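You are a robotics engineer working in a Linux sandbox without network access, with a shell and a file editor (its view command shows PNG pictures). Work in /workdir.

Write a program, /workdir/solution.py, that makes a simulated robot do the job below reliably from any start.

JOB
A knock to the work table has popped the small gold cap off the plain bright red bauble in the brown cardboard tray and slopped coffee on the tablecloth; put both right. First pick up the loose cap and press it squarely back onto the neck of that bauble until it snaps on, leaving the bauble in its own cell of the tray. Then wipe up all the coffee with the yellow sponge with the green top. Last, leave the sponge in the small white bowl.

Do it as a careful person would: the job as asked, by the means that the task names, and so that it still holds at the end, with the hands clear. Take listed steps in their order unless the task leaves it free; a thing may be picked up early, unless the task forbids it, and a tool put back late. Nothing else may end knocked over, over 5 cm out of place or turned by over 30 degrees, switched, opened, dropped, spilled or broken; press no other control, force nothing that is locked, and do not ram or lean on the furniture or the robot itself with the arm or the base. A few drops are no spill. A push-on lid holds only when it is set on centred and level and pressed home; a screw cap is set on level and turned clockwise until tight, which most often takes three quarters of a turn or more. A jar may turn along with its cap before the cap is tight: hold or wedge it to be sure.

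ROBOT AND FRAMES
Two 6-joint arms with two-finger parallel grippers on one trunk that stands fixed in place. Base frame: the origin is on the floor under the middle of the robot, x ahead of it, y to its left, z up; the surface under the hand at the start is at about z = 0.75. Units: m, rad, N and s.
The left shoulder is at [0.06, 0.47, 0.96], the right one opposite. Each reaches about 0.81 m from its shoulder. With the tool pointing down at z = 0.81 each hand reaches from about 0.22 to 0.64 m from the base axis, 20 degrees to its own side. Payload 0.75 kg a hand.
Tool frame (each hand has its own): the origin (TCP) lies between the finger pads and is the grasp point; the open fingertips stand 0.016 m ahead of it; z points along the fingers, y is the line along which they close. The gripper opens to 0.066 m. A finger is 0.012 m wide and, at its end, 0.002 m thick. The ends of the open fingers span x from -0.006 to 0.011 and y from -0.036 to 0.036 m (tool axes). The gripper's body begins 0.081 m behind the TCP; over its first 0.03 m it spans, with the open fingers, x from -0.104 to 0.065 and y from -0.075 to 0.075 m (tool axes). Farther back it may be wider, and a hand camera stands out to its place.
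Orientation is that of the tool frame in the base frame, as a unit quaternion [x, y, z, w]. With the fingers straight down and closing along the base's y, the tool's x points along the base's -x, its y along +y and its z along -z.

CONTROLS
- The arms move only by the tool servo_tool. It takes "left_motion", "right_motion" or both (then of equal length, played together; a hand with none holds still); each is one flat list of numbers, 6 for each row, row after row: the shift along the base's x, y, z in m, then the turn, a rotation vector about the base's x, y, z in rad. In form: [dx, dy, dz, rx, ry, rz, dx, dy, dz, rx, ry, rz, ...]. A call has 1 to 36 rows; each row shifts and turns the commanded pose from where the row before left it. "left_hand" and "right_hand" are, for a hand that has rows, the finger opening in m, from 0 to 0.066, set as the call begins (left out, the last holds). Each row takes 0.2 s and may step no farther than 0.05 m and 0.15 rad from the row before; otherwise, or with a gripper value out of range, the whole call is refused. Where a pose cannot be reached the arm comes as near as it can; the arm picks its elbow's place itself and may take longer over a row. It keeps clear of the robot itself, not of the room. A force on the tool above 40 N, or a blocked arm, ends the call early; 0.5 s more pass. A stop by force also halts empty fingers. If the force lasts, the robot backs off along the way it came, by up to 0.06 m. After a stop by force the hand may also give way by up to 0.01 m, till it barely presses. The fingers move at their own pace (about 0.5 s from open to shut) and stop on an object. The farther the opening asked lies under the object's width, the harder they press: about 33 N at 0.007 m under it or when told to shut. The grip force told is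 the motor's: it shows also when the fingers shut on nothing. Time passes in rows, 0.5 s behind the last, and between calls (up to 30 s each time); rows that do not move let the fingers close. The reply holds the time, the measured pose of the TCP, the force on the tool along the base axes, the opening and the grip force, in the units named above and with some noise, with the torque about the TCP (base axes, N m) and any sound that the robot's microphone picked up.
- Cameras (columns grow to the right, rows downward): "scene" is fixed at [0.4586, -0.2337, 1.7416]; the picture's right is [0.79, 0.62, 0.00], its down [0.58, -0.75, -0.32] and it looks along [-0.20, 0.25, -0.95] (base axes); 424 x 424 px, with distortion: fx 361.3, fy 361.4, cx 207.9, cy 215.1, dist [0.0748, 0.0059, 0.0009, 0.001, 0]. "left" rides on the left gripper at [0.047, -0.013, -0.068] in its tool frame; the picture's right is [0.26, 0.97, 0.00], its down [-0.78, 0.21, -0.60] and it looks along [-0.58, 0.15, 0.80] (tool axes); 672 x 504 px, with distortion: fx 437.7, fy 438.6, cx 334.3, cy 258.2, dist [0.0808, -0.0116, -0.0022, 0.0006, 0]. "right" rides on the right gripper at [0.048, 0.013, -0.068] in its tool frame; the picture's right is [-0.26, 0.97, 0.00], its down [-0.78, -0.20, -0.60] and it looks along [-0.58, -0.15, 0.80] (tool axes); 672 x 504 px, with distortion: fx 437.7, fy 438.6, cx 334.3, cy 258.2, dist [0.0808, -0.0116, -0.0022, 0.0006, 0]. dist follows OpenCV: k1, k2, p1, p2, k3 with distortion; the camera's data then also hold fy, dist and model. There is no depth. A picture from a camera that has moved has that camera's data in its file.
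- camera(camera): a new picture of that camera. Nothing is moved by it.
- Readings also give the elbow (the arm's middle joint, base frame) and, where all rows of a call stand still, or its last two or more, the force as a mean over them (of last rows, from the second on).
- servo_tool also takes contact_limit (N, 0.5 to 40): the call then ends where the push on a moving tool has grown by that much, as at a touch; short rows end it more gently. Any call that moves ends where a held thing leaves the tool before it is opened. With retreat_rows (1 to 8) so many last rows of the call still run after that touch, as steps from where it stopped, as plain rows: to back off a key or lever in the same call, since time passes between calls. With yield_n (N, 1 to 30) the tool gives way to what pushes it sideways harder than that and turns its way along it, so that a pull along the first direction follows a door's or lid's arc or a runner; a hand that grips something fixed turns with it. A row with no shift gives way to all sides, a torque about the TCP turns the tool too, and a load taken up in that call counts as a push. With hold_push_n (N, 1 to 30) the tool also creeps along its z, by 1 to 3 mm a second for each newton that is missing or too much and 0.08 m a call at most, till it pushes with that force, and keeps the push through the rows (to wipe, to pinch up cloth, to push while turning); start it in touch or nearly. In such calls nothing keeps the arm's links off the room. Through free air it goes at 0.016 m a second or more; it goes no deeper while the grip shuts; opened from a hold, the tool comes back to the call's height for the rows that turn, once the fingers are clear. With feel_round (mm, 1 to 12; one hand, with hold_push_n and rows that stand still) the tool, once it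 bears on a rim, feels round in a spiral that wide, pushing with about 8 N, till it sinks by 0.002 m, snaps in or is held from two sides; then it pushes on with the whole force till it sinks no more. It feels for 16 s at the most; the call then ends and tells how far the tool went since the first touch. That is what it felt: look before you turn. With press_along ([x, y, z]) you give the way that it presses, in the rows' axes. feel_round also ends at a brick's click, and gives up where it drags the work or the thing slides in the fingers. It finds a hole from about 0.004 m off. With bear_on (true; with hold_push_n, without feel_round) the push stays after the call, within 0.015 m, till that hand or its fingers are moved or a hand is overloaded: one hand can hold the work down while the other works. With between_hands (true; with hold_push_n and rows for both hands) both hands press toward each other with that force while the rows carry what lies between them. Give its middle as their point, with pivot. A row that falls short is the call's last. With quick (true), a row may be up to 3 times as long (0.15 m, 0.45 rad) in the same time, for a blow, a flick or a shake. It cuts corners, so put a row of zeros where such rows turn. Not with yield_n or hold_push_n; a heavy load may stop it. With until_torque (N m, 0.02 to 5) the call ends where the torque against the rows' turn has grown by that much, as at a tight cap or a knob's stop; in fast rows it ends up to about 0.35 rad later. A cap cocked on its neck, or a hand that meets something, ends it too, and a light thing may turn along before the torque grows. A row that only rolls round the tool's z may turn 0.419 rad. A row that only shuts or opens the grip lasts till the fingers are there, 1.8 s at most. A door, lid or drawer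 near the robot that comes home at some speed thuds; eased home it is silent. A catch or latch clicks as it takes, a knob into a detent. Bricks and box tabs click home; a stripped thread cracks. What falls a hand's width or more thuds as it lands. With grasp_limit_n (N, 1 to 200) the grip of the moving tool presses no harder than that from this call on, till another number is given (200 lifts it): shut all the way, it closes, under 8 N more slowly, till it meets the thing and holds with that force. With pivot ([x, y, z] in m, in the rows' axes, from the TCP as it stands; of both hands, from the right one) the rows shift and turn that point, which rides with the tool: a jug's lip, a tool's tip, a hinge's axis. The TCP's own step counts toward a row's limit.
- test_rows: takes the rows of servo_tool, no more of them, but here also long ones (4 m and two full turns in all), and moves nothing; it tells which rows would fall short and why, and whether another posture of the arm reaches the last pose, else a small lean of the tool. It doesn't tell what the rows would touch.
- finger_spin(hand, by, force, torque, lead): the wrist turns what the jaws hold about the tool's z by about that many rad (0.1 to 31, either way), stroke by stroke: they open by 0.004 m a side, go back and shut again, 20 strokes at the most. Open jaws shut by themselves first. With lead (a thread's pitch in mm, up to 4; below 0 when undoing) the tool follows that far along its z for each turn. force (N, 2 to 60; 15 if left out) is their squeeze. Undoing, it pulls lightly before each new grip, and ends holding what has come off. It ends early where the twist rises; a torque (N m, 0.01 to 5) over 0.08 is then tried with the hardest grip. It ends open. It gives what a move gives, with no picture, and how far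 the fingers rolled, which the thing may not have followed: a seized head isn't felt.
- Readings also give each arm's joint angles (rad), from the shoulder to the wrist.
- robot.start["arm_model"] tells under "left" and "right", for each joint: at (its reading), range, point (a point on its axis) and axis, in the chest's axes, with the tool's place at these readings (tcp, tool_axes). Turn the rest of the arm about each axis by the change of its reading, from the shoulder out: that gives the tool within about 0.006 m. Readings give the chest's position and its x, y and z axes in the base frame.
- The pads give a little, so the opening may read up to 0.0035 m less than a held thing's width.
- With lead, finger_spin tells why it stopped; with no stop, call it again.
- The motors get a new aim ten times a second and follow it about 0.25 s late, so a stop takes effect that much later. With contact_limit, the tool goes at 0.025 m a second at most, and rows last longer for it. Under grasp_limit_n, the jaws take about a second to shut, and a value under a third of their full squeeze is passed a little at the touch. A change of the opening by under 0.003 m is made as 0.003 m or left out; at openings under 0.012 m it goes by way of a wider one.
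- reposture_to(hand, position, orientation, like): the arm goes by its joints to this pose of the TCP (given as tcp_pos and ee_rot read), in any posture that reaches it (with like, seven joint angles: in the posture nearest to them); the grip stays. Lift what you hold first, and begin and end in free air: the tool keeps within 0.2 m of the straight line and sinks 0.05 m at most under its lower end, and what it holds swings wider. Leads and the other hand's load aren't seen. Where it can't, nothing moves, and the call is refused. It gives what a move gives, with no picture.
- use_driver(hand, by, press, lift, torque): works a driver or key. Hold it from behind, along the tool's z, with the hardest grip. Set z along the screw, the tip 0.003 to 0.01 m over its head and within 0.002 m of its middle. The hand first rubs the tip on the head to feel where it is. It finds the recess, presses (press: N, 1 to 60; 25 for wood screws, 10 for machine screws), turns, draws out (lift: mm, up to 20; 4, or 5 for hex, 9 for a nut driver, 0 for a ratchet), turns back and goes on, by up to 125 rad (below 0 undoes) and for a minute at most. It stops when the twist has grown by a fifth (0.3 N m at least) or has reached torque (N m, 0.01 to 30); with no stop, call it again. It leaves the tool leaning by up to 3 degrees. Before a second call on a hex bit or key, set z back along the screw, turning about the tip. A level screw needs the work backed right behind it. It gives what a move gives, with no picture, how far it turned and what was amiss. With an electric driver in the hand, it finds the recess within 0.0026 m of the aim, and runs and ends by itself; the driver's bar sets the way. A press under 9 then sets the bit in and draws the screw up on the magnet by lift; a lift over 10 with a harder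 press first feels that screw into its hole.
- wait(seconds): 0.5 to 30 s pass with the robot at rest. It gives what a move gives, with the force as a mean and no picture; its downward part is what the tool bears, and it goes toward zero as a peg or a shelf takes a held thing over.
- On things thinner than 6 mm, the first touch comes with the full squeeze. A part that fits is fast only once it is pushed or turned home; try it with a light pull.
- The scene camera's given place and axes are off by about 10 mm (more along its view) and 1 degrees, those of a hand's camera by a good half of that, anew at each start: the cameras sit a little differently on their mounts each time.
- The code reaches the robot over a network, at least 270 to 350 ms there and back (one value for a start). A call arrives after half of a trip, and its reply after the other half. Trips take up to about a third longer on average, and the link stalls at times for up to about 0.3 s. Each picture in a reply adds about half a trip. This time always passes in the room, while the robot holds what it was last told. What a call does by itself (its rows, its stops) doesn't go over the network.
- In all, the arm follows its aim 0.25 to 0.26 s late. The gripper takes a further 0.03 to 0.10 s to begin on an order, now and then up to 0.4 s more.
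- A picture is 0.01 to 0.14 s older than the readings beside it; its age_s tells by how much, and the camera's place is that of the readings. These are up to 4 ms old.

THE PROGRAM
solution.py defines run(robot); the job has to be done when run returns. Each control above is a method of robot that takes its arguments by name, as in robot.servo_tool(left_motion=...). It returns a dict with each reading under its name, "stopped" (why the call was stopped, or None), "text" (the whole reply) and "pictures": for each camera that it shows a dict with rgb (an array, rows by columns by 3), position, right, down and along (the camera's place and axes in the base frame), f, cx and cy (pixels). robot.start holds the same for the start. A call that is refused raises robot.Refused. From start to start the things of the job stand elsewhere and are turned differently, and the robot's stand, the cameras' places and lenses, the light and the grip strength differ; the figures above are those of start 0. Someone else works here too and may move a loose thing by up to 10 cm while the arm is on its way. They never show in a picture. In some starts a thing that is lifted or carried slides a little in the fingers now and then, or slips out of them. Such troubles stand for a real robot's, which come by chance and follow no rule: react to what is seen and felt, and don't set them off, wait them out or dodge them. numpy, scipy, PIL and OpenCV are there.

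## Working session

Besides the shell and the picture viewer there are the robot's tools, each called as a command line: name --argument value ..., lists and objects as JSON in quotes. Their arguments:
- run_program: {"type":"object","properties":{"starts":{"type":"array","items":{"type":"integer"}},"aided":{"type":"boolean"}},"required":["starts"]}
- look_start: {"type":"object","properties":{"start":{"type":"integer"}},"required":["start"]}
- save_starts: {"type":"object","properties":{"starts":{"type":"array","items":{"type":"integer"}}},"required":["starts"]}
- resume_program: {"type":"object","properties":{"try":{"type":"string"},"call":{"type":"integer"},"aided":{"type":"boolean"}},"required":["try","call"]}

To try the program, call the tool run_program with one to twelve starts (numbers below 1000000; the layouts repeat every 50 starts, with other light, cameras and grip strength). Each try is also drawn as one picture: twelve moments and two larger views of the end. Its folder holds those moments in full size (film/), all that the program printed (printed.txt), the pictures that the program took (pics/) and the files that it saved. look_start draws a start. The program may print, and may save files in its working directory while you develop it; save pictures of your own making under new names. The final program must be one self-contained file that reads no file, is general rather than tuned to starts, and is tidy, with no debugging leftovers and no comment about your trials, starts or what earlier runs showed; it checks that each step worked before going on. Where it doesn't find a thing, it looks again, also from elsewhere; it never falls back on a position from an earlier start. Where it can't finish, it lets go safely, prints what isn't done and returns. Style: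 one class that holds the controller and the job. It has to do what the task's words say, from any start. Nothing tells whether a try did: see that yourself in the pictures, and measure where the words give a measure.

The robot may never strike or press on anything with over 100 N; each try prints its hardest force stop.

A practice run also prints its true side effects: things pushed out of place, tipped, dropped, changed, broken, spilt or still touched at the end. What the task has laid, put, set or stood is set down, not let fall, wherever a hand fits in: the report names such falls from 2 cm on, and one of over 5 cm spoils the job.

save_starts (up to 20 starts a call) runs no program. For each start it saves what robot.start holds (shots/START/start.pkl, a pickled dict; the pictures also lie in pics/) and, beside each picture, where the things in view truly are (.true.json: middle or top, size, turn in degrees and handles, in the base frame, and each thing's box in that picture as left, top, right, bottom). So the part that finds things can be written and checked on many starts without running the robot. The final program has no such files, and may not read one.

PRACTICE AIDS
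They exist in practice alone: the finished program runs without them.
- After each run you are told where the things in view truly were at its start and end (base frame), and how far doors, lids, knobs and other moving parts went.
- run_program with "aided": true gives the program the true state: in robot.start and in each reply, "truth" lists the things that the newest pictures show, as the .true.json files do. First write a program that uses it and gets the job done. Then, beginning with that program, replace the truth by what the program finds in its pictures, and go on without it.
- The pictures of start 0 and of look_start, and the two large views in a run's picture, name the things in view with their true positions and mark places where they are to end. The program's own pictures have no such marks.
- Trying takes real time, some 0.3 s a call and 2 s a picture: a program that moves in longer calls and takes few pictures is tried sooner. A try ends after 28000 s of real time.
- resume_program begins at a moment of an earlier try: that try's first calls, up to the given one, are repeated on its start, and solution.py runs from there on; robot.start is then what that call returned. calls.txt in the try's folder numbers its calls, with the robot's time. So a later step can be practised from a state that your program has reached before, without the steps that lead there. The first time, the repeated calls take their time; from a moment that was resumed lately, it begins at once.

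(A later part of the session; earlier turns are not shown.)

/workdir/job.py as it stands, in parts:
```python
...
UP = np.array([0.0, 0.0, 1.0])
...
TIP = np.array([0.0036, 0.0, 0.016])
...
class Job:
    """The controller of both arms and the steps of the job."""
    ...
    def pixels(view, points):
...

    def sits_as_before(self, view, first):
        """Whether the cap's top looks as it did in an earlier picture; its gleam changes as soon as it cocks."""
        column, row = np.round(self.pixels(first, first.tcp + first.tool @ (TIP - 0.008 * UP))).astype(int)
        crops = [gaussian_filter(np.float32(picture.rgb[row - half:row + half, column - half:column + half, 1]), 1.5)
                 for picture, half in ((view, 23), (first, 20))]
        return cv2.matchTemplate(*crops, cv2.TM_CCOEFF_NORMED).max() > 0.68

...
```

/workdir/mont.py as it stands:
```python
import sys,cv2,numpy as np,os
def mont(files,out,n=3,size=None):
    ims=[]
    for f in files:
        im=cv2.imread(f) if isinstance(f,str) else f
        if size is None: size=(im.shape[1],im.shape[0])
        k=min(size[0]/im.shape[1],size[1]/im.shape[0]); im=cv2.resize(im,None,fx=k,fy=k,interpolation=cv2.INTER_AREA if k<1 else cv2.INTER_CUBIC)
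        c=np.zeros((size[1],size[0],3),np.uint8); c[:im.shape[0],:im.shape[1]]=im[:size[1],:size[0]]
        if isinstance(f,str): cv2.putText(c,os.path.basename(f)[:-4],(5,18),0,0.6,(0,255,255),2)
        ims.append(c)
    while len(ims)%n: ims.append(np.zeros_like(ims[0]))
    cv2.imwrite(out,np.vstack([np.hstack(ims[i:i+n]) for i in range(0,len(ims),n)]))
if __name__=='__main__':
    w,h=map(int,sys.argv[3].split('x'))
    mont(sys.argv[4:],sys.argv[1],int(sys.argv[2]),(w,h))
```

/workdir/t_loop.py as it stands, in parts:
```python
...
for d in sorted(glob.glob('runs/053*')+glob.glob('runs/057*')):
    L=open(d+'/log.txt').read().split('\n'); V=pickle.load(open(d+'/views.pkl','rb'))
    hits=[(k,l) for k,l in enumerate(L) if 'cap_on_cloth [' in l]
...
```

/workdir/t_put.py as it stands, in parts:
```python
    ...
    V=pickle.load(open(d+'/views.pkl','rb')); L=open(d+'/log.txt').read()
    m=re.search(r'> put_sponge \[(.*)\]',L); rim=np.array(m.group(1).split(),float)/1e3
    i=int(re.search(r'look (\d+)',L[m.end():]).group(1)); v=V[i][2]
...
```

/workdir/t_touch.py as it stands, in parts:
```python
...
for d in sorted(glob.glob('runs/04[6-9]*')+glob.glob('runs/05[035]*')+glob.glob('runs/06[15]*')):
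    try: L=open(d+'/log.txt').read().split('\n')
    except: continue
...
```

View /workdir/tmp/a.png

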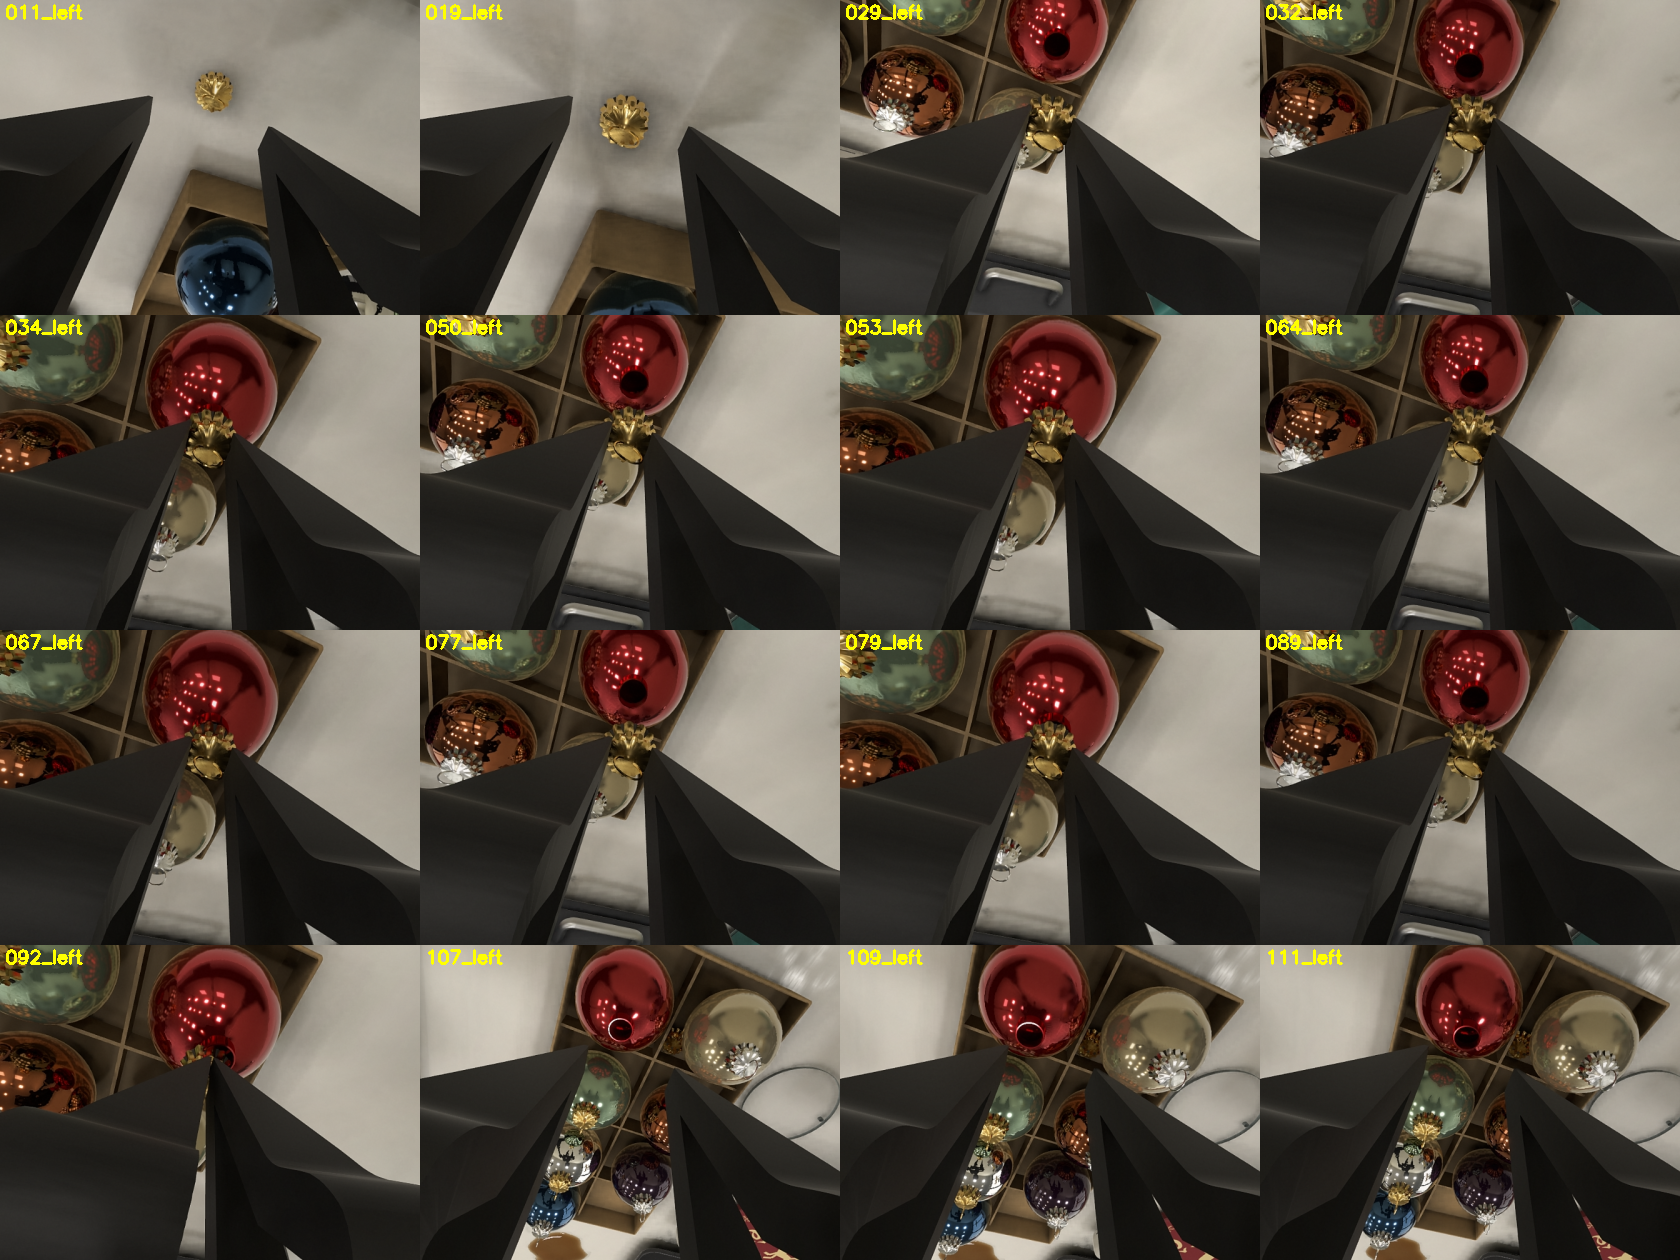

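```bash
cd /workdir && cat > crop.py <<'E'
import sys,cv2,os,numpy as np
from mont import mont
# crop.py dir cols WxH x0,y0,x1,y1 names...
d=sys.argv[1]; w,h=map(int,sys.argv[3].split('x')); x0,y0,x1,y1=map(int,sys.argv[4].split(','))
ims=[]
for n in sys.argv[5:]:
    im=cv2.imread(f'{d}/pics/{n}.png')[y0:y1,x0:x1]; k=min(w/im.shape[1],h/im.shape[0]); im=cv2.resize(im,None,fx=k,fy=k,interpolation=cv2.INTER_CUBIC)
    cv2.putText(im,n,(4,16),0,.55,(0,255,255),2); ims.append(im)
mont(ims,'tmp/a.png',int(sys.argv[2]),(w,h))
E
python crop.py runs/067_start355 4 400x400 265,105,405,245 027_left 029_left 032_left 034_left 050_left 053_left 064_left 067_left 077_left 079_left 089_left 092_left
```

```text
(no output)
```

View /workdir/tmp/a.png

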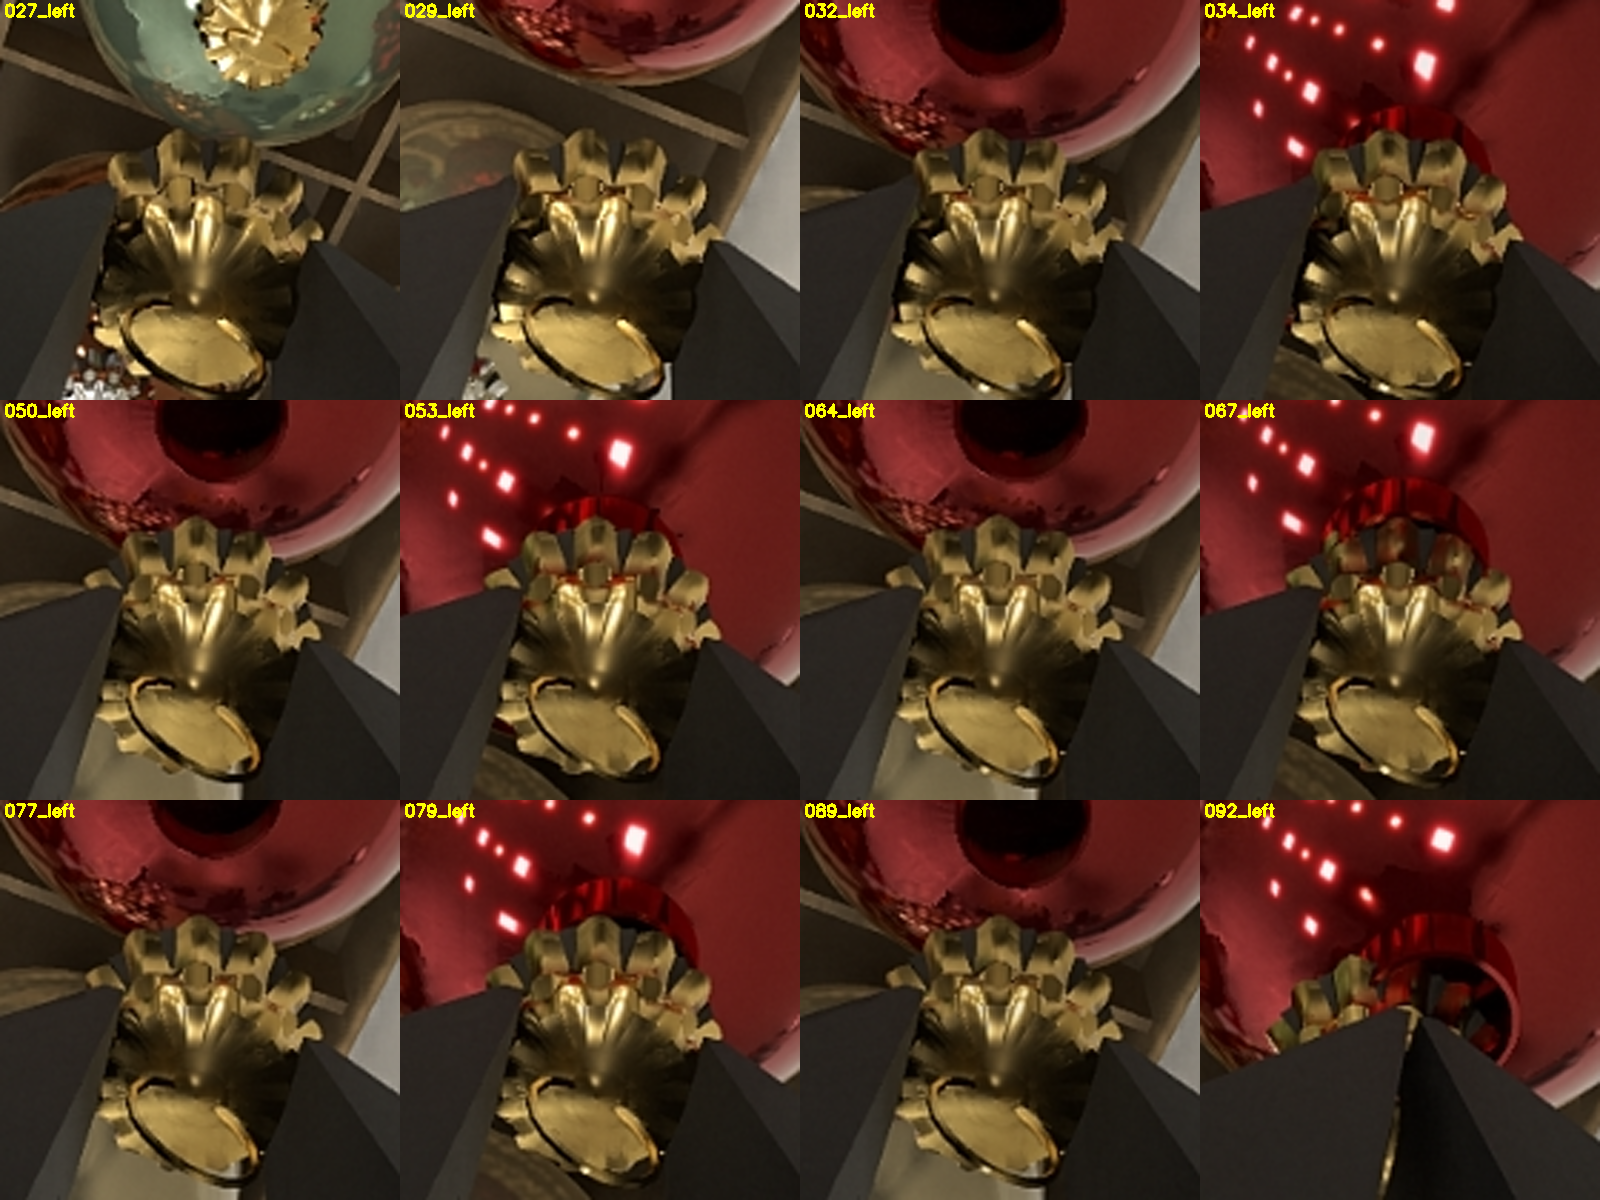

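```bash
cd /workdir && ls runs/067_start350/pics | grep png | sed 's/.png//' | tr '\n' ' '; echo; ls runs/067_start349/pics | grep png | sed 's/.png//' | tr '\n' ' '; P=runs/067_start350/pics; F=$(ls $P/*right.png | tail -16); python mont.py tmp/a.png 4 420x315 $F
```

```text
000_left 000_right 000_scene 004_scene 006_scene 009_left 011_left 019_left 024_left 027_left 030_left 032_left 047_left 057_left 068_left 072_left 075_left 082_left 088_left 091_left 093_left 095_left 110_left 112_left 129_left 131_left 133_left 137_scene 139_right 142_scene 144_scene 146_right 149_right 153_right 155_right 157_right 161_right 166_right 169_scene 170_scene 172_scene 174_right 176_right 178_right 186_right 188_right 193_right 203_right 205_scene 206_right 207_scene 210_right 211_right 215_right 224_right 231_right 237_right 244_right 250_right 257_right 
000_left 000_right 000_scene 004_scene 006_scene 009_left 011_left 020_left 029_left 031_left 034_left 036_left 052_left 055_left 070_left 073_left 086_left 089_left 096_left 098_left 104_left 113_left 122_left 126_left 128_left 135_left 142_left 144_left 147_left 149_left 165_left 167_left 182_left 185_left 188_scene 190_right 192_scene 194_scene 196_right 203_right 207_right 209_scene 210_scene 212_scene 214_right 217_right 219_right 226_right 229_right 230_right 232_right 237_right 239_right 243_right 253_right 255_scene 256_right 257_scene 262_right 263_right 267_right 275_right 277_right 279_scene 
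```

View /workdir/tmp/a.png

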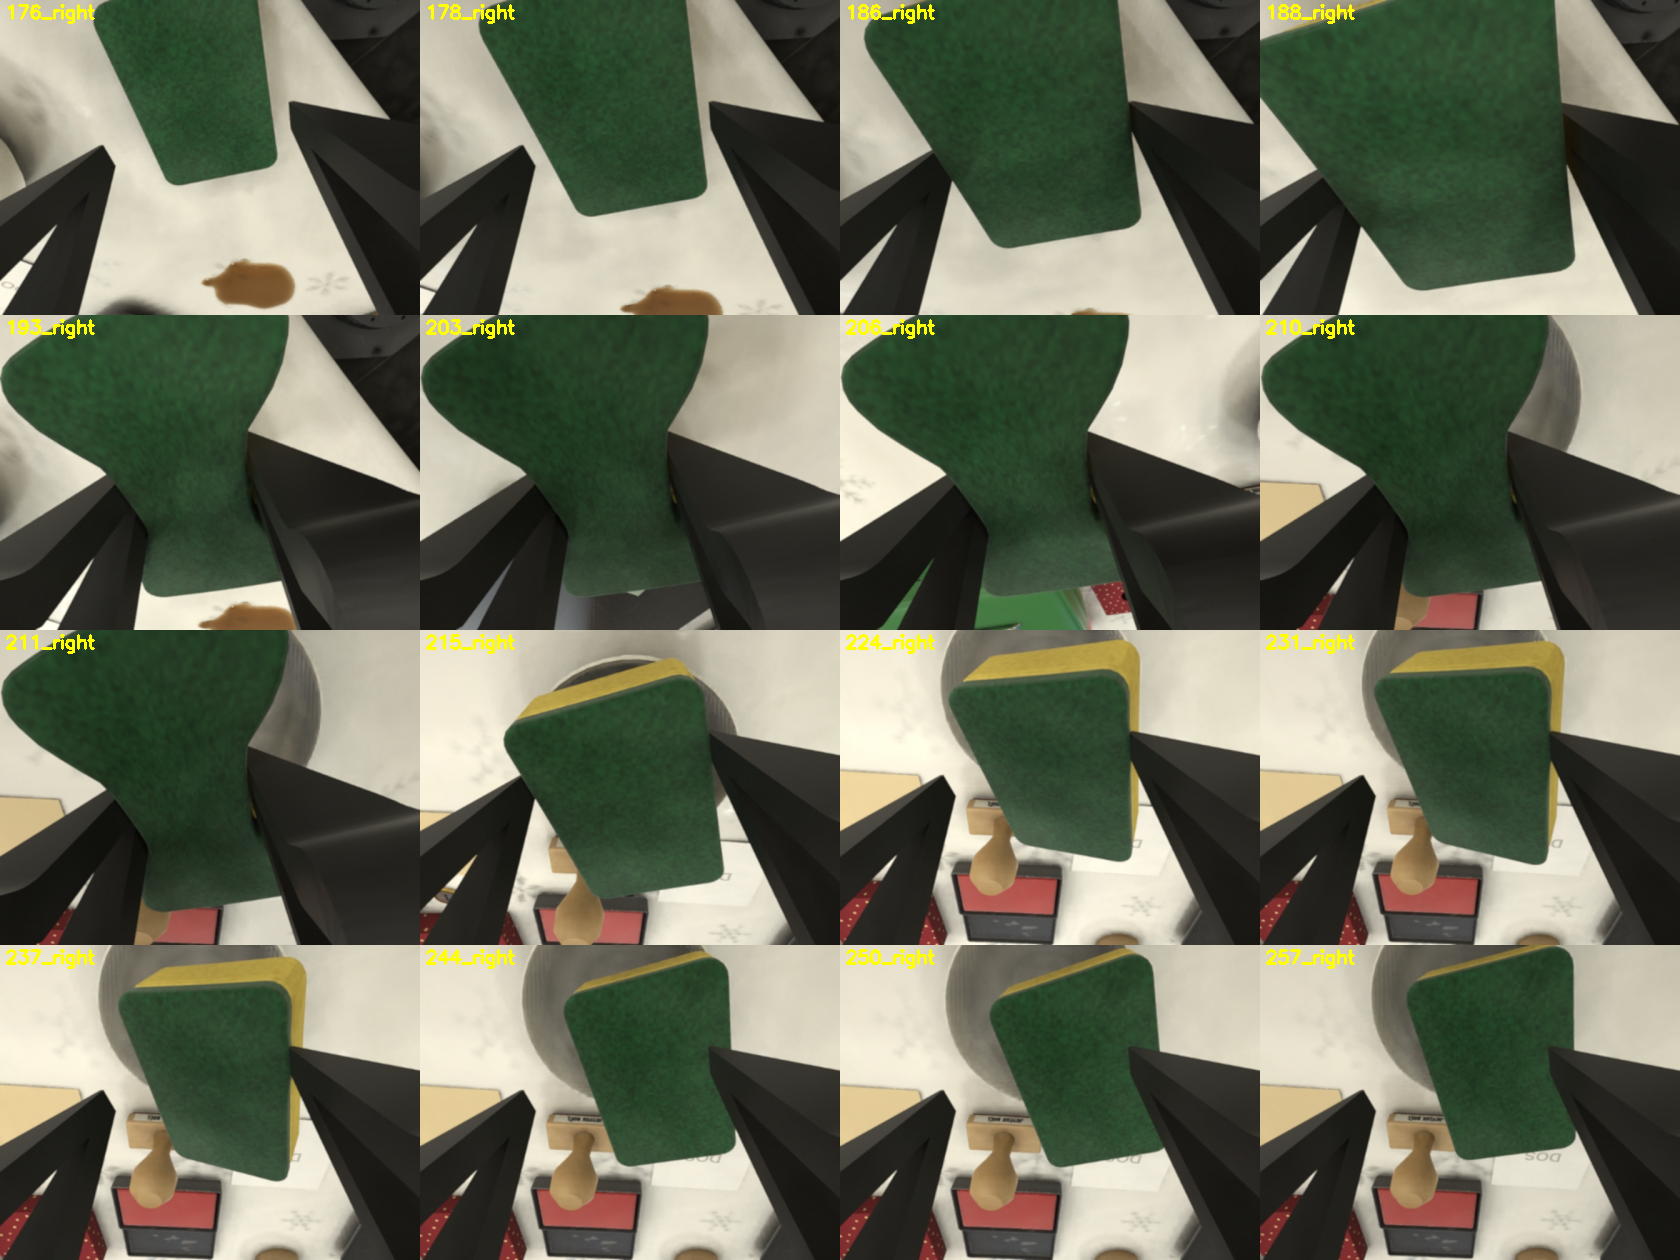

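```bash
cd /workdir && python crop.py runs/067_start349 6 280x300 215,0,495,300 034_left 036_left 052_left 055_left 070_left 073_left 086_left 089_left 096_left 098_left 104_left 113_left 122_left 126_left 128_left 135_left 142_left 144_left 147_left 149_left 165_left 167_left 182_left 185_left; grep -n -i 'stop\|force' runs/067_start349/calls.txt | head; for s in 344 345 346 347 348 349 350 351 352 353 354; do echo -n "$s: "; ls runs/067_start$s/pics | grep left.png | sed 's/_left.png//' | tr '\n' ' '; echo; done
```

```text
344: 000 009 011 020 029 031 034 036 044 047 058 061 075 077 084 086 097 100 119 121 123 
345: 000 009 011 019 026 028 031 033 047 049 
346: 000 009 011 019 026 028 031 033 042 052 062 065 067 081 083 090 095 098 100 102 115 124 133 141 144 147 156 161 164 166 168 179 181 193 196 
347: 000 009 011 020 027 029 032 034 045 047 050 
348: 000 009 011 019 027 029 032 034 049 051 
349: 000 009 011 020 029 031 034 036 052 055 070 073 086 089 096 098 104 113 122 126 128 135 142 144 147 149 165 167 182 185 
350: 000 009 011 019 024 027 030 032 047 057 068 072 075 082 088 091 093 095 110 112 129 131 133 
351: 000 009 011 019 027 029 032 034 045 047 063 066 076 078 091 093 
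352: 000 009 011 019 030 032 035 037 044 046 061 063 078 080 095 097 
353: 000 009 011 019 026 028 031 033 049 051 062 064 071 073 087 090 096 098 111 113 
354: 000 009 011 019 030 032 035 037 046 049 064 067 074 083 093 097 099 106 114 116 118 120 136 138 
```

View /workdir/tmp/a.png

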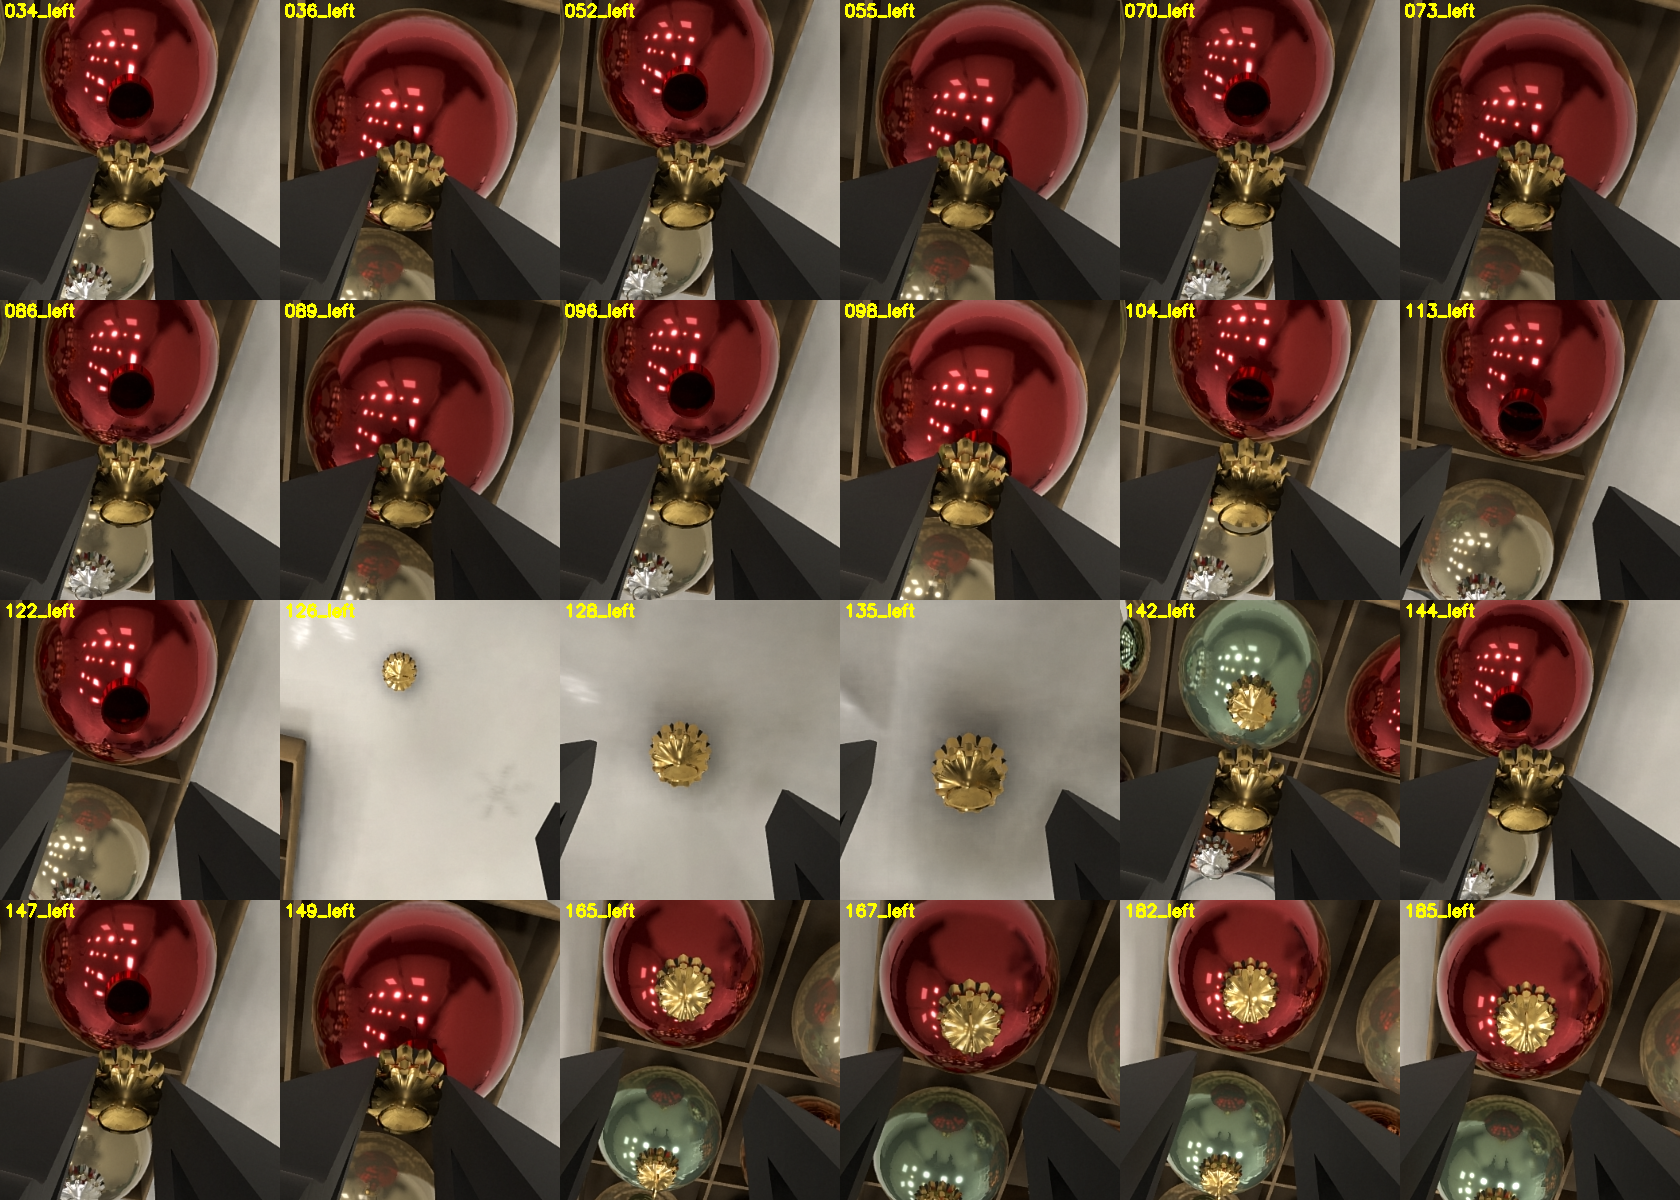

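```bash
cd /workdir
cat t_touch2.py; cat > t_slide.py <<'E'
import glob,re,pickle,sys,numpy as np,cv2,os
from scipy.ndimage import gaussian_filter
import job
from job import *
np.set_printoptions(precision=1,suppress=True,linewidth=200)
J=Job.__new__(Job)
def cmp(view,first):
    c,r=np.round(J.pixels(first,first.tcp+first.tool@(TIP-0.008*UP))).astype(int)
    crops=[gaussian_filter(np.float32(p.rgb[r-h:r+h,c-h:c+h,1]),1.5) for p,h in((view,32),(first,20))]
    m=cv2.matchTemplate(*crops,cv2.TM_CCOEFF_NORMED); y,x=np.unravel_index(m.argmax(),m.shape)
    return x-12,y-12,m.max()
for d in sorted(glob.glob('runs/0[456]*')):
    if int(d[5:8])<46 or not os.path.exists(d+'/views.pkl') or not os.path.exists(d+'/log.txt'): continue
    L=open(d+'/log.txt').read().split('\n')
    if not any('TOUCH' in l for l in L): continue
    V=pickle.load(open(d+'/views.pkl','rb')); o=[];last=None;first=None
    for l in L:
        if m:=re.search(r'look (\d+) left',l): last=int(m.group(1))
        elif '> set_cap_on' in l: first=None; o.append('|h%s'%re.search(r'\[(.*)\]',l).group(1).split()[0])
        elif 'sits_as_before' in l:
            if first is None: first=last
            else: o.append('(%d,%d,%.2f)'%cmp(V[last][2],V[first][2]))
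        elif m:=re.search(r'TOUCH (\w+) off \[([^\]]*)\].*held \[([^\]]*)\]',l):
            o.append(('*' if m.group(1)=='True' else '')+'%.1f'%float(m.group(2).split()[2])+'@'+m.group(3).split()[0])
    print(d[5:].replace('_start',':'),' '.join(o))
E
python t_slide.py
```

```text
from t_touch import *
from scipy.optimize import minimize
T=[t for t in T if np.linalg.norm(t['neck'])<.07 and t['z']<2]
ok=np.array([t['ok'] for t in T]); G=lambda k:np.array([t[k] for t in T])
P=G('pre')+G('a'); N=35*G('neck'); H=G('held'); U=G('u'); h=G('h')-4.5; LK=G('look')
names='x0 y0 lsig A neck held hslant hpen lookx looky heldz'.split()
def prob(p):
    e=P-p[:2]+p[4]*N+np.c_[p[5]*H[:,0]+p[8]*LK[:,0]+p[10]*(H[:,2]-1),p[9]*LK[:,1]]+p[6]*h[:,None]*U
    return .01+.98/(1+np.exp(-p[3]+p[7]*h))*np.exp(-.5*(e**2).sum(1)/np.exp(2*p[2]))
def fit(free,w=1):
    def full(x): p=np.zeros(11); p[[0,1,2,3]+free]=x; return p
    f=lambda x:-np.sum(w*np.log(np.where(ok,prob(full(x)),1-prob(full(x)))))+.05*x[3]**2
    r=minimize(f,[-1,.2,-.5,.5]+[0]*len(free)); return r.fun,r.x,np.sqrt(np.diag(r.hess_inv))
print(len(T),ok.mean())
for free in ([],[4],[5],[6],[7],[8],[9],[10],[4,5],[4,6],[4,7],[4,5,6,7]):
    f,x,s=fit(free); print([names[i] for i in free],'%.1f'%f,x,'+-',s)
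046:217 |h-0.8 -0.5@-1.5 (0,0,1.00) -0.2@-1.5 (0,0,1.00) -0.1@-1.5 (0,0,0.98) -0.7@-1.5 (0,0,0.97) *-3.6@-1.5
046:225 |h-0.3 0.1@-0.7 (0,0,0.99) -0.5@-0.6 (0,0,0.98) *-3.6@-0.6
046:226 |h0.3 *-3.5@-0.8
046:227 |h-0.2 *-3.0@-1.2
046:228 |h0.4 *-2.9@-0.3
046:229 |h0.5 *-3.3@-0.4
046:230 |h1.4 -1.0@1.2 (-2,1,0.73) *-3.3@1.6
046:231 |h-0.3 *-3.0@-0.3
049:232 |h0.9 *-3.1@-0.6
049:233 |h0.2 *-3.3@-0.2
049:234 |h0.5 -0.7@0.2 (1,0,0.81) *-3.5@0.2
049:235 |h-0.3 *-2.7@-1.7
049:238 |h-0. 0.5@-0.2 (0,0,0.98) *-3.1@-0.2
049:239 |h0.1 0.2@-0.4 (0,0,1.00) *-3.4@-0.4
049:240 |h0.3 0.2@0.3 (-1,1,0.90) *-3.0@0.3
049:241 |h0. -0.0@-1. (0,0,1.00) -0.2@-1. (0,1,0.95) -0.0@-1. (0,1,0.96) -0.2@-1. (1,-1,0.96) *-3.4@-1.
050:218 |h0.7 0.6@-0.6 (-1,1,0.85) *-4.3@-0.5
050:222 |h-0. 0.6@-0.6 (0,0,1.00) -0.0@-0.7 (0,0,0.98) 0.1@-0.6 (0,0,0.99) 0.3@-0.6 (0,0,0.99) 0.0@-0.5 (0,0,0.99) 0.4@-0.7 (0,0,0.99) 0.4@-0.7 (0,0,0.98) *-2.9@-0.7
050:242 |h-0.9 0.6@-1.8 (0,0,0.99) -0.2@-1.8 (0,0,0.98) *-2.7@-1.8
050:243 |h0.4 0.3@-1.1 (0,0,1.00) *-2.7@-1.1
050:244 |h-0.9 *-3.0@-1.1
050:246 |h0.2 *-3.3@0.2
050:247 |h-0.9 *-3.0@-1.3
050:248 |h0.1 -0.1@-0.3 (0,0,0.99) -0.3@-0.3 (1,1,0.78) -0.8@-0.5 (-2,10,0.66) |h-0.4 0.7@-1.1 (0,0,0.99) 0.3@-1.1 (0,0,0.98) 0.5@-1.2 (0,0,0.97) 0.5@-1.2 (0,0,0.98) 0.7@-1.2 (1,1,0.93) 0.5@-1.1 (1,1,0.93) 0.7@-1. (0,0,0.97) 0.3@-1.2 (1,1,0.95) 0.3@-1.2 (1,1,0.96) 0.5@-1.2 (0,0,0.97) 0.6@-1.2 (0,0,0.98) *-2.7@-1.2
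050:249 |h0.7 0.2@-0.6 (0,0,1.00) *-3.2@-0.6
050:272 |h-0.7 0.7@-0.7 (-2,0,0.94) *-2.3@-0.7
053:300 |h0.3 0.4@-0.3 (0,0,0.99) *-3.7@-0.3
053:301 |h0.2 -0.8@-0.4 (0,0,0.94) -0.6@-0.4 (1,1,0.81) -1.0@-0.5 (1,0,0.83) *-3.7@-0.5
053:302 |h-0.4 *-3.0@-0.6
053:303 |h-0.1 *-3.2@-1.
053:304 |h-0.2 0.2@-0.2 (0,0,1.00) *-2.8@-0.2
053:305 |h-0.4 *-3.1@-1.
053:306 |h-0.2 *-2.7@-1.2
053:307 |h0.5 *-2.5@-0.3
053:308 |h-0.3 *-2.9@-0.3
053:309 |h-0.2 -0.3@-0.4 (-1,1,0.95) -0.6@-0.4 (-12,-7,0.85) 0.3@-0.3 (-1,1,0.97) 0.2@-0.6 (0,1,0.94) 0.4@-0.6 (0,1,0.94) 0.0@-0.6 (0,1,0.92) 0.6@-0.5 (-1,1,0.97) 0.2@-0.7 |h0.3 0.5@0. (1,-1,0.92) 0.8@0.2 (-1,0,0.95) 0.2@0.2 (0,0,0.86) 0.2@0.2 (-1,0,0.92) -0.1@0.2 (0,0,0.78) 0.3@0.2 (-1,0,0.97) 0.2@0. (0,0,0.94) -0.1@0. (0,2,0.47) |h-0.2 -0.0@-0.6 (0,-1,0.98) 0.5@-0.6 (0,2,0.82) 0.8@-0.4 (0,2,0.87) 0.0@-0.3 (12,3,0.51) |h-0.1 0.5@-0.4 (0,-1,0.93) 0.4@-0.6 (1,0,0.91) 0.1@-0.5 (1,0,0.97) 0.1@-0.6 (1,0,0.96) 0.2@-0.6 (8,1,0.91) -0.1@-0.6 (6,0,0.93) 0.4@-0.6 (8,1,0.88) -0.1@-0.6 (2,2,0.97) -0.5@-0.9 (1,2,0.97) *-2.9@-0.9
055:222 |h0.5 *-3.0@-0.2
055:248 |h0.4 *-3.2@-0.1
055:309 |h0.4 0.6@-0. (-1,0,0.92) 0.6@-0. (0,1,0.91) *-3.0@-0.2
056:309 |h-0.3 0.1@-0.9 (-12,-12,0.64) |h-0. -2.4@-0.6 (0,0,0.99) *-2.7@-0.6
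057:302 |h-0.5 *-2.7@-1.1
061:311 |h-0.8 0.9@-0.7 (-1,-3,0.98) 1.3@-0.3 (4,-5,0.80) |h0.2 0.7@0.4 (0,0,0.99) 0.6@0.4 (0,0,0.98) 0.7@0.4 (0,0,0.98) 0.9@0.4 (0,0,0.98) 0.4@0.4 (0,2,0.84) 2.8@0.6 (0,-6,0.99) 2.7@0.8 (0,-5,0.96) 2.6@0.9 (0,-5,0.95) 2.5@0.9 (0,-6,0.94) 2.5@0.9 (1,-6,0.89) 1.8@1. (8,-8,0.81) |h0.4 2.0@0.1 (0,0,0.97) 1.8@0.1 (3,0,0.86) *-2.0@0.3
061:313 |h0.3 1.4@-0.1 (0,0,0.98) *-2.0@-0.3
061:315 |h1. -0.4@-0. (0,0,1.00) -0.5@0.2 (0,-1,0.95) -0.9@0.2 (1,-1,0.94) -0.8@0.1 (0,-1,0.97) *-3.9@0.1
061:316 |h0.3 0.8@-0.1 (1,3,0.91) -0.1@-0.3 (1,2,0.93) *-2.6@-0.2
061:319 |h-0.1 *-2.8@-0.6
061:320 |h0.4 *-3.4@0.4
065:322 |h0.6 -2.2@0.6 (0,0,0.99) 0.2@0.6 (1,0,0.98) -0.3@0.6 (8,12,0.57) |h-0.1 0.6@-0.7 (1,0,0.99) 1.0@-0.7 (0,0,0.99) 0.6@-0.7 (1,0,0.99) 0.6@-0.7 (0,0,0.97) 0.8@-0.6 (1,1,0.97) |h-0.1 *-2.7@-0.7
065:323 |h-0.7 0.2@-1. (0,0,1.00) *-2.9@-1.
065:324 |h-0.6 0.6@-1.2 (0,0,1.00) 0.3@-1.2 (0,1,0.99) 0.6@-1.2 (0,1,1.00) 0.6@-1.2 (0,0,1.00) 0.5@-1.2 (0,0,1.00) 0.2@-1.2 (0,0,0.99) *-2.5@-1.2
065:325 |h-0.2 *-3.6@-1.2
065:326 |h0.4 0.0@0.1 (0,0,0.99) 0.1@0.1 (0,0,0.99) -0.3@0.1 (0,0,0.99) -0.4@0.1 (0,0,0.99) -0.4@0.1 (0,0,0.98) *-2.6@0.1
065:327 |h-0.1 -0.3@-0.3 (0,0,1.00) *-3.8@-0.3
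065:328 |h0.4 0.0@-0.2 (-1,-1,0.79) *-3.0@-0.2
065:329 |h-0.2 -0.5@-0.4 (0,0,0.99) -0.6@-0.4 (0,0,1.00) -0.9@-0.4 (1,2,0.95) -0.7@-0.4 (1,2,0.95) -0.8@-0.4 (1,2,0.95) *-3.7@-0.4
065:330 |h0.6 *-2.9@-0.5
065:331 |h-0.1 0.6@-0.6 (0,0,0.99) 0.7@-0.6 (0,0,0.92) 0.7@-0.5 (0,0,0.92) 0.2@-0.5 (0,-1,0.92) 0.6@-0.4 (0,-1,0.92) 0.1@-0.4 (0,-1,0.92) *-2.3@-0.4
066:332 |h0.1 0.1@-0.7 (0,0,0.96) 0.1@-0.7 (0,0,0.95) *-4.4@-0.7
066:333 |h-0.6 -0.2@-1.4 (1,0,1.00) *-3.8@-1.3
066:334 |h0.9 *-3.3@-0.3
066:335 |h-0.2 *-3.0@-0.9
066:336 |h-0.7 -0.4@-0.9 (0,0,0.96) -0.6@-0.9 (0,1,0.99) *-3.7@-0.9
066:337 |h0.5 *-2.7@0.1
066:338 |h-0.1 *-2.8@-0.2
066:339 |h0. *-3.5@-0.6
066:340 |h-0.3 *-2.8@-1.4
066:341 |h0.1 *-3.3@-0.5
066:342 |h-0.1 *-2.9@-0.8
066:343 |h0.4 *-3.2@0.1
```

```bash
cd /workdir && cat t_touch.py; grep -A12 -m1 'find_held' runs/065_start324/log.txt | cut -c1-160
```

```text
import glob,re,numpy as np
np.set_printoptions(precision=2,suppress=True,linewidth=160)
num=lambda s:np.array([float(x) for x in s.split()])
T=[]
for d in sorted(glob.glob('runs/04[6-9]*')+glob.glob('runs/05[035]*')+glob.glob('runs/06[15]*')):
    try: L=open(d+'/log.txt').read().split('\n')
    except: continue
    n=0; moves=[]; neck=None; vert=None
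    for l in L:
        if m:=re.search(r'\. l \[([^\]]*)\] F \[([^\]]*)\]',l): moves.append((num(m.group(1)),num(m.group(2))))
        elif m:=re.search(r'find_neck \{axis=\[([^\]]*)\]',l): neck=num(m.group(1))/1e3
        elif m:=re.search(r'find_vertical \{up=\[([^\]]*)\] doubt=([\d.e-]+)',l): vert=(num(m.group(1))/1e3,float(m.group(2)))
        elif 'find_held' in l: k=len(moves)
        elif m:=re.search(r'TOUCH (\w+) off \[([^\]]*)\] aim \[([^\]]*)\] held \[([^\]]*)\]',l):
            off,aim,held=(num(m.group(i)) for i in (2,3,4)); seq=moves[k-1:]
            end=seq[-1][0]; pre=next(p for p,f in seq[::-1] if p[2]-end[2]+off[2]>1.4+max(0,off[2]-0.5))
            pre=pre-end+off
            out=end[:2]-[60,470]; r=np.linalg.norm(out); u=out/r; w=np.array([-u[1],u[0]]); s=(960-end[2])/r
            a=aim[:2]-35*neck[:2]
            T.append(dict(run=d[5:8],st=d[-3:],n=n,ok=m.group(1)=='True',a=a,neck=neck[:2],held=held,z=off[2],nud=len(seq)-2,
               pre=pre[:2]-s*pre[2]*u,end=off[:2]-s*off[2]*u,u=u,w=w,vert=vert,r=r,h=pre[2],look=seq[0][0]-end+off)); n+=1
if __name__=='__main__':
    ok=np.array([t['ok'] for t in T]); print(len(T),ok.mean())
    def tab(name,f,bins,sel=None):
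        v=np.array([f(t) for t in T]); i=np.digitize(v,bins); S=np.array([sel(t) if sel else True for t in T])
        print(name,' '.join(f"{'<'+str(bins[0]) if b==0 else bins[b-1]}:{ok[S&(i==b)].sum()}/{(S&(i==b)).sum()}" for b in range(len(bins)+1)))
    up=lambda t:np.linalg.norm(t['neck'])<.07
    tab('lean',lambda t:np.linalg.norm(t['neck']),[.01,.02,.03,.05,.07])
    tab('leanx',lambda t:t['neck'][0],[-.03,-.015,0,.015,.03],up); tab('leany',lambda t:t['neck'][1],[-.03,-.015,0,.015,.03],up)
    tab('pre x',lambda t:(t['pre']+t['a'])[0],[-1.6,-1.2,-.9,-.6,-.3,0],up); tab('pre y',lambda t:(t['pre']+t['a'])[1],[-.6,-.3,-.1,.1,.3,.6],up)
    tab('ball x',lambda t:(t['pre']+t['a']+35*t['neck'])[0],[-2,-1.5,-1,-.5,0,.5],up); tab('ball y',lambda t:(t['pre']+t['a']+35*t['neck'])[1],[-1,-.5,0,.5,1],up)
    tab('held x',lambda t:t['held'][0],[-1,-.5,0,.5,1],up); tab('held z',lambda t:t['held'][2],[0,.5,1,1.5],up)
    tab('h',lambda t:t['h'],[3,4,5,6],up); tab('nudges',lambda t:t['nud'],[2,4,6,8],up); tab('n',lambda t:t['n'],[1,2,3,5,8],up)
    tab('r',lambda t:t['r'],[340,360,380,400,420],up); tab('vert doubt',lambda t:t['vert'][1],[.005,.007,.009,.015],up)
    for k in (0,1,2): tab('look%d'%k,lambda t:t['look'][k]-(5 if k==2 else 0),[-2,-1,0,1,2,3],up)
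    for o in (True,False):
        e=np.array([[ (t['end']-t['pre'])@t['u'],(t['end']-t['pre'])@t['w']] for t in T if t['ok']==o and up(t)]); print(o,'drift radial,tang',e.mean(0),e.std(0))
    print('miss z by start',[(k,round(np.median([t['z'] for t in T if t['run']+t['st']==k and not t['ok']]),1),sum(t['run']+t['st']==k for t in T)) for k in sorted({t['run']+t['st'] for t in T if not t['ok']})])
t61 find_held [-1.2 -0.   0.7]
t63    . l [373.5 278.  825.9] F [ 3.7 -2.8  0.2] w 14.7 g 33 q [ 30  16 113   3  52  28]  
t65    . l [373.3 278.2 825.9] F [ 5.2 -2.2 -0.9] w 14.7 g 33 q [ 30  16 113   3  52  28]  
t68    . l [373.5 278.9 825.8] F [ 4.1 -2.5 -0.9] w 14.7 g 32 q [ 30  16 113   3  52  28]  
t69    . l [372.2 278.7 820.9] F [-3.1  2.  13.2] w 14.7 g 33 q [ 30  17 113   3  51  28]  
t69 TOUCH False off [ 0.5 -1.   0.6] aim [-0.7 -0.2 35. ] held [-1.2 -0.   0.7] F [-3.1  2.  13.2]
t72    . l [373.2 276.6 825.4] F [-3.1  2.1 -3.1] w 14.7 g 33 q [ 30  16 113   3  51  28]  
t74    . l [379.8 278.3 861.9] F [-6.2  3.7 -2.6] w 14.7 g 33 q [ 30  13 109   2  59  29]  
t74   look 9 left []
t74 find_neck {axis=[ -6.5  -7.7 999.9] share=0.6528}
t74 sits_as_before True
t77    . l [370.2 280.3 824.5] F [-3.1  0.4 -1.6] w 14.7 g 32 q [ 30  16 114   2  52  29]  
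t77   look 10 left []
```

```bash
cd /workdir && sed -i "s/runs\/06\[15\]\*/runs\/06[156]*/" t_touch.py && python - <<'E'
s=open('t_touch.py').read()
s=s.replace("n=0; moves=[]","ses=0; n=0; moves=[]").replace("        elif 'find_held' in l","        elif '> set_cap_on' in l: ses+=1\n        elif 'find_held' in l").replace("T.append(dict(run","T.append(dict(ses=(d,ses),run")
open('t_touch.py','w').write(s)
E
cat > t_touch3.py <<'E'
from t_touch import *
from scipy.optimize import minimize
T=[t for t in T if np.linalg.norm(t['neck'])<.07 and -1.8<t['z']<2 or t['ok'] and np.linalg.norm(t['neck'])<.07]
for t in T:
    S=[u for u in T if u['ses']==t['ses']]
    f=[u['z'] for u in S if not u['ok']]; s=[u['z']+3.15 for u in S if u['ok']]
    t['dz']=np.mean(f+s); t['dzs']=s[0] if s else np.mean(f)
    prev=[u['z'] for u in S if u['n']<t['n']]; t['prev']=np.mean(prev) if prev else np.nan
ok=np.array([t['ok'] for t in T]); G=lambda k:np.array([t[k] for t in T])
P=G('pre')+G('a'); dz=G('dz'); H=G('held')
print(len(T),ok.mean())
for lo,hi in ((-2,-.5),(-.5,-.2),(-.2,.1),(.1,.4),(.4,.7),(.7,2)):
    m=(dz>=lo)&(dz<hi)
    print(lo,hi,' '.join('%.1f:%d/%d'%(a,ok[m&(P[:,0]>=a)&(P[:,0]<b)].sum(),(m&(P[:,0]>=a)&(P[:,0]<b)).sum()) for a,b in ((-4,-1.6),(-1.6,-1.2),(-1.2,-.8),(-.8,-.4),(-.4,2))))
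def fit(C):
    def prob(p):
        e=P-p[:2]
        for k,(c,ax) in enumerate(C): e=e+p[4+k]*np.outer(c,ax)
        return .01+.98/(1+np.exp(-p[3]))*np.exp(-.5*(e**2).sum(1)/np.exp(2*p[2]))
    f=lambda x:-np.sum(np.log(np.where(ok,prob(x),1-prob(x))))+.05*x[3]**2
    r=minimize(f,[-1,.2,-.5,.5]+[0]*len(C)); return '%.1f'%r.fun,r.x,np.sqrt(np.diag(r.hess_inv))
print(fit([])); print('dz x',fit([(dz,[1,0])])); print('dz y',fit([(dz,[0,1])])); print('both',fit([(dz,[1,0]),(dz,[0,1])]))
print('heldz',fit([(H[:,2]-1,[1,0])]))
print('pre scatter',G('pre').std(0),G('pre').mean(0))
E
python t_touch3.py
```

```text
166 0.39156626506024095
-2 -0.5 -4.0:0/1 -1.6:0/4 -1.2:3/11 -0.8:2/4 -0.4:1/2
-0.5 -0.2 -4.0:0/3 -1.6:2/3 -1.2:5/11 -0.8:3/8 -0.4:0/1
-0.2 0.1 -4.0:0/2 -1.6:2/4 -1.2:9/14 -0.8:5/9 -0.4:0/2
0.1 0.4 -4.0:0/2 -1.6:4/4 -1.2:12/17 -0.8:5/9 -0.4:0/3
0.4 0.7 -4.0:2/5 -1.6:2/5 -1.2:2/4 -0.8:1/13 -0.4:2/6
0.7 2 -4.0:0/1 -1.6:0/1 -1.2:3/6 -0.8:0/6 -0.4:0/5
('90.1', array([-1.08,  0.33, -0.75,  1.06]), array([0.08, 0.09, 0.13, 0.43]))
dz x ('86.1', array([-0.89,  0.38, -0.73,  1.56,  0.61]), array([0.08, 0.1 , 0.12, 0.66, 0.18]))
dz y ('89.1', array([-1.08,  0.37, -0.78,  1.4 ,  0.31]), array([0.07, 0.08, 0.12, 0.61, 0.18]))
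both ('84.5', array([-0.95,  0.41, -0.8 ,  2.26,  0.49,  0.33]), array([0.07, 0.07, 0.12, 1.12, 0.16, 0.14]))
heldz ('89.4', array([-1.1 ,  0.32, -0.77,  1.1 , -0.12]), array([0.08, 0.09, 0.14, 0.45, 0.1 ]))
pre scatter [0.27 0.28] [-0.04  0.03]
```

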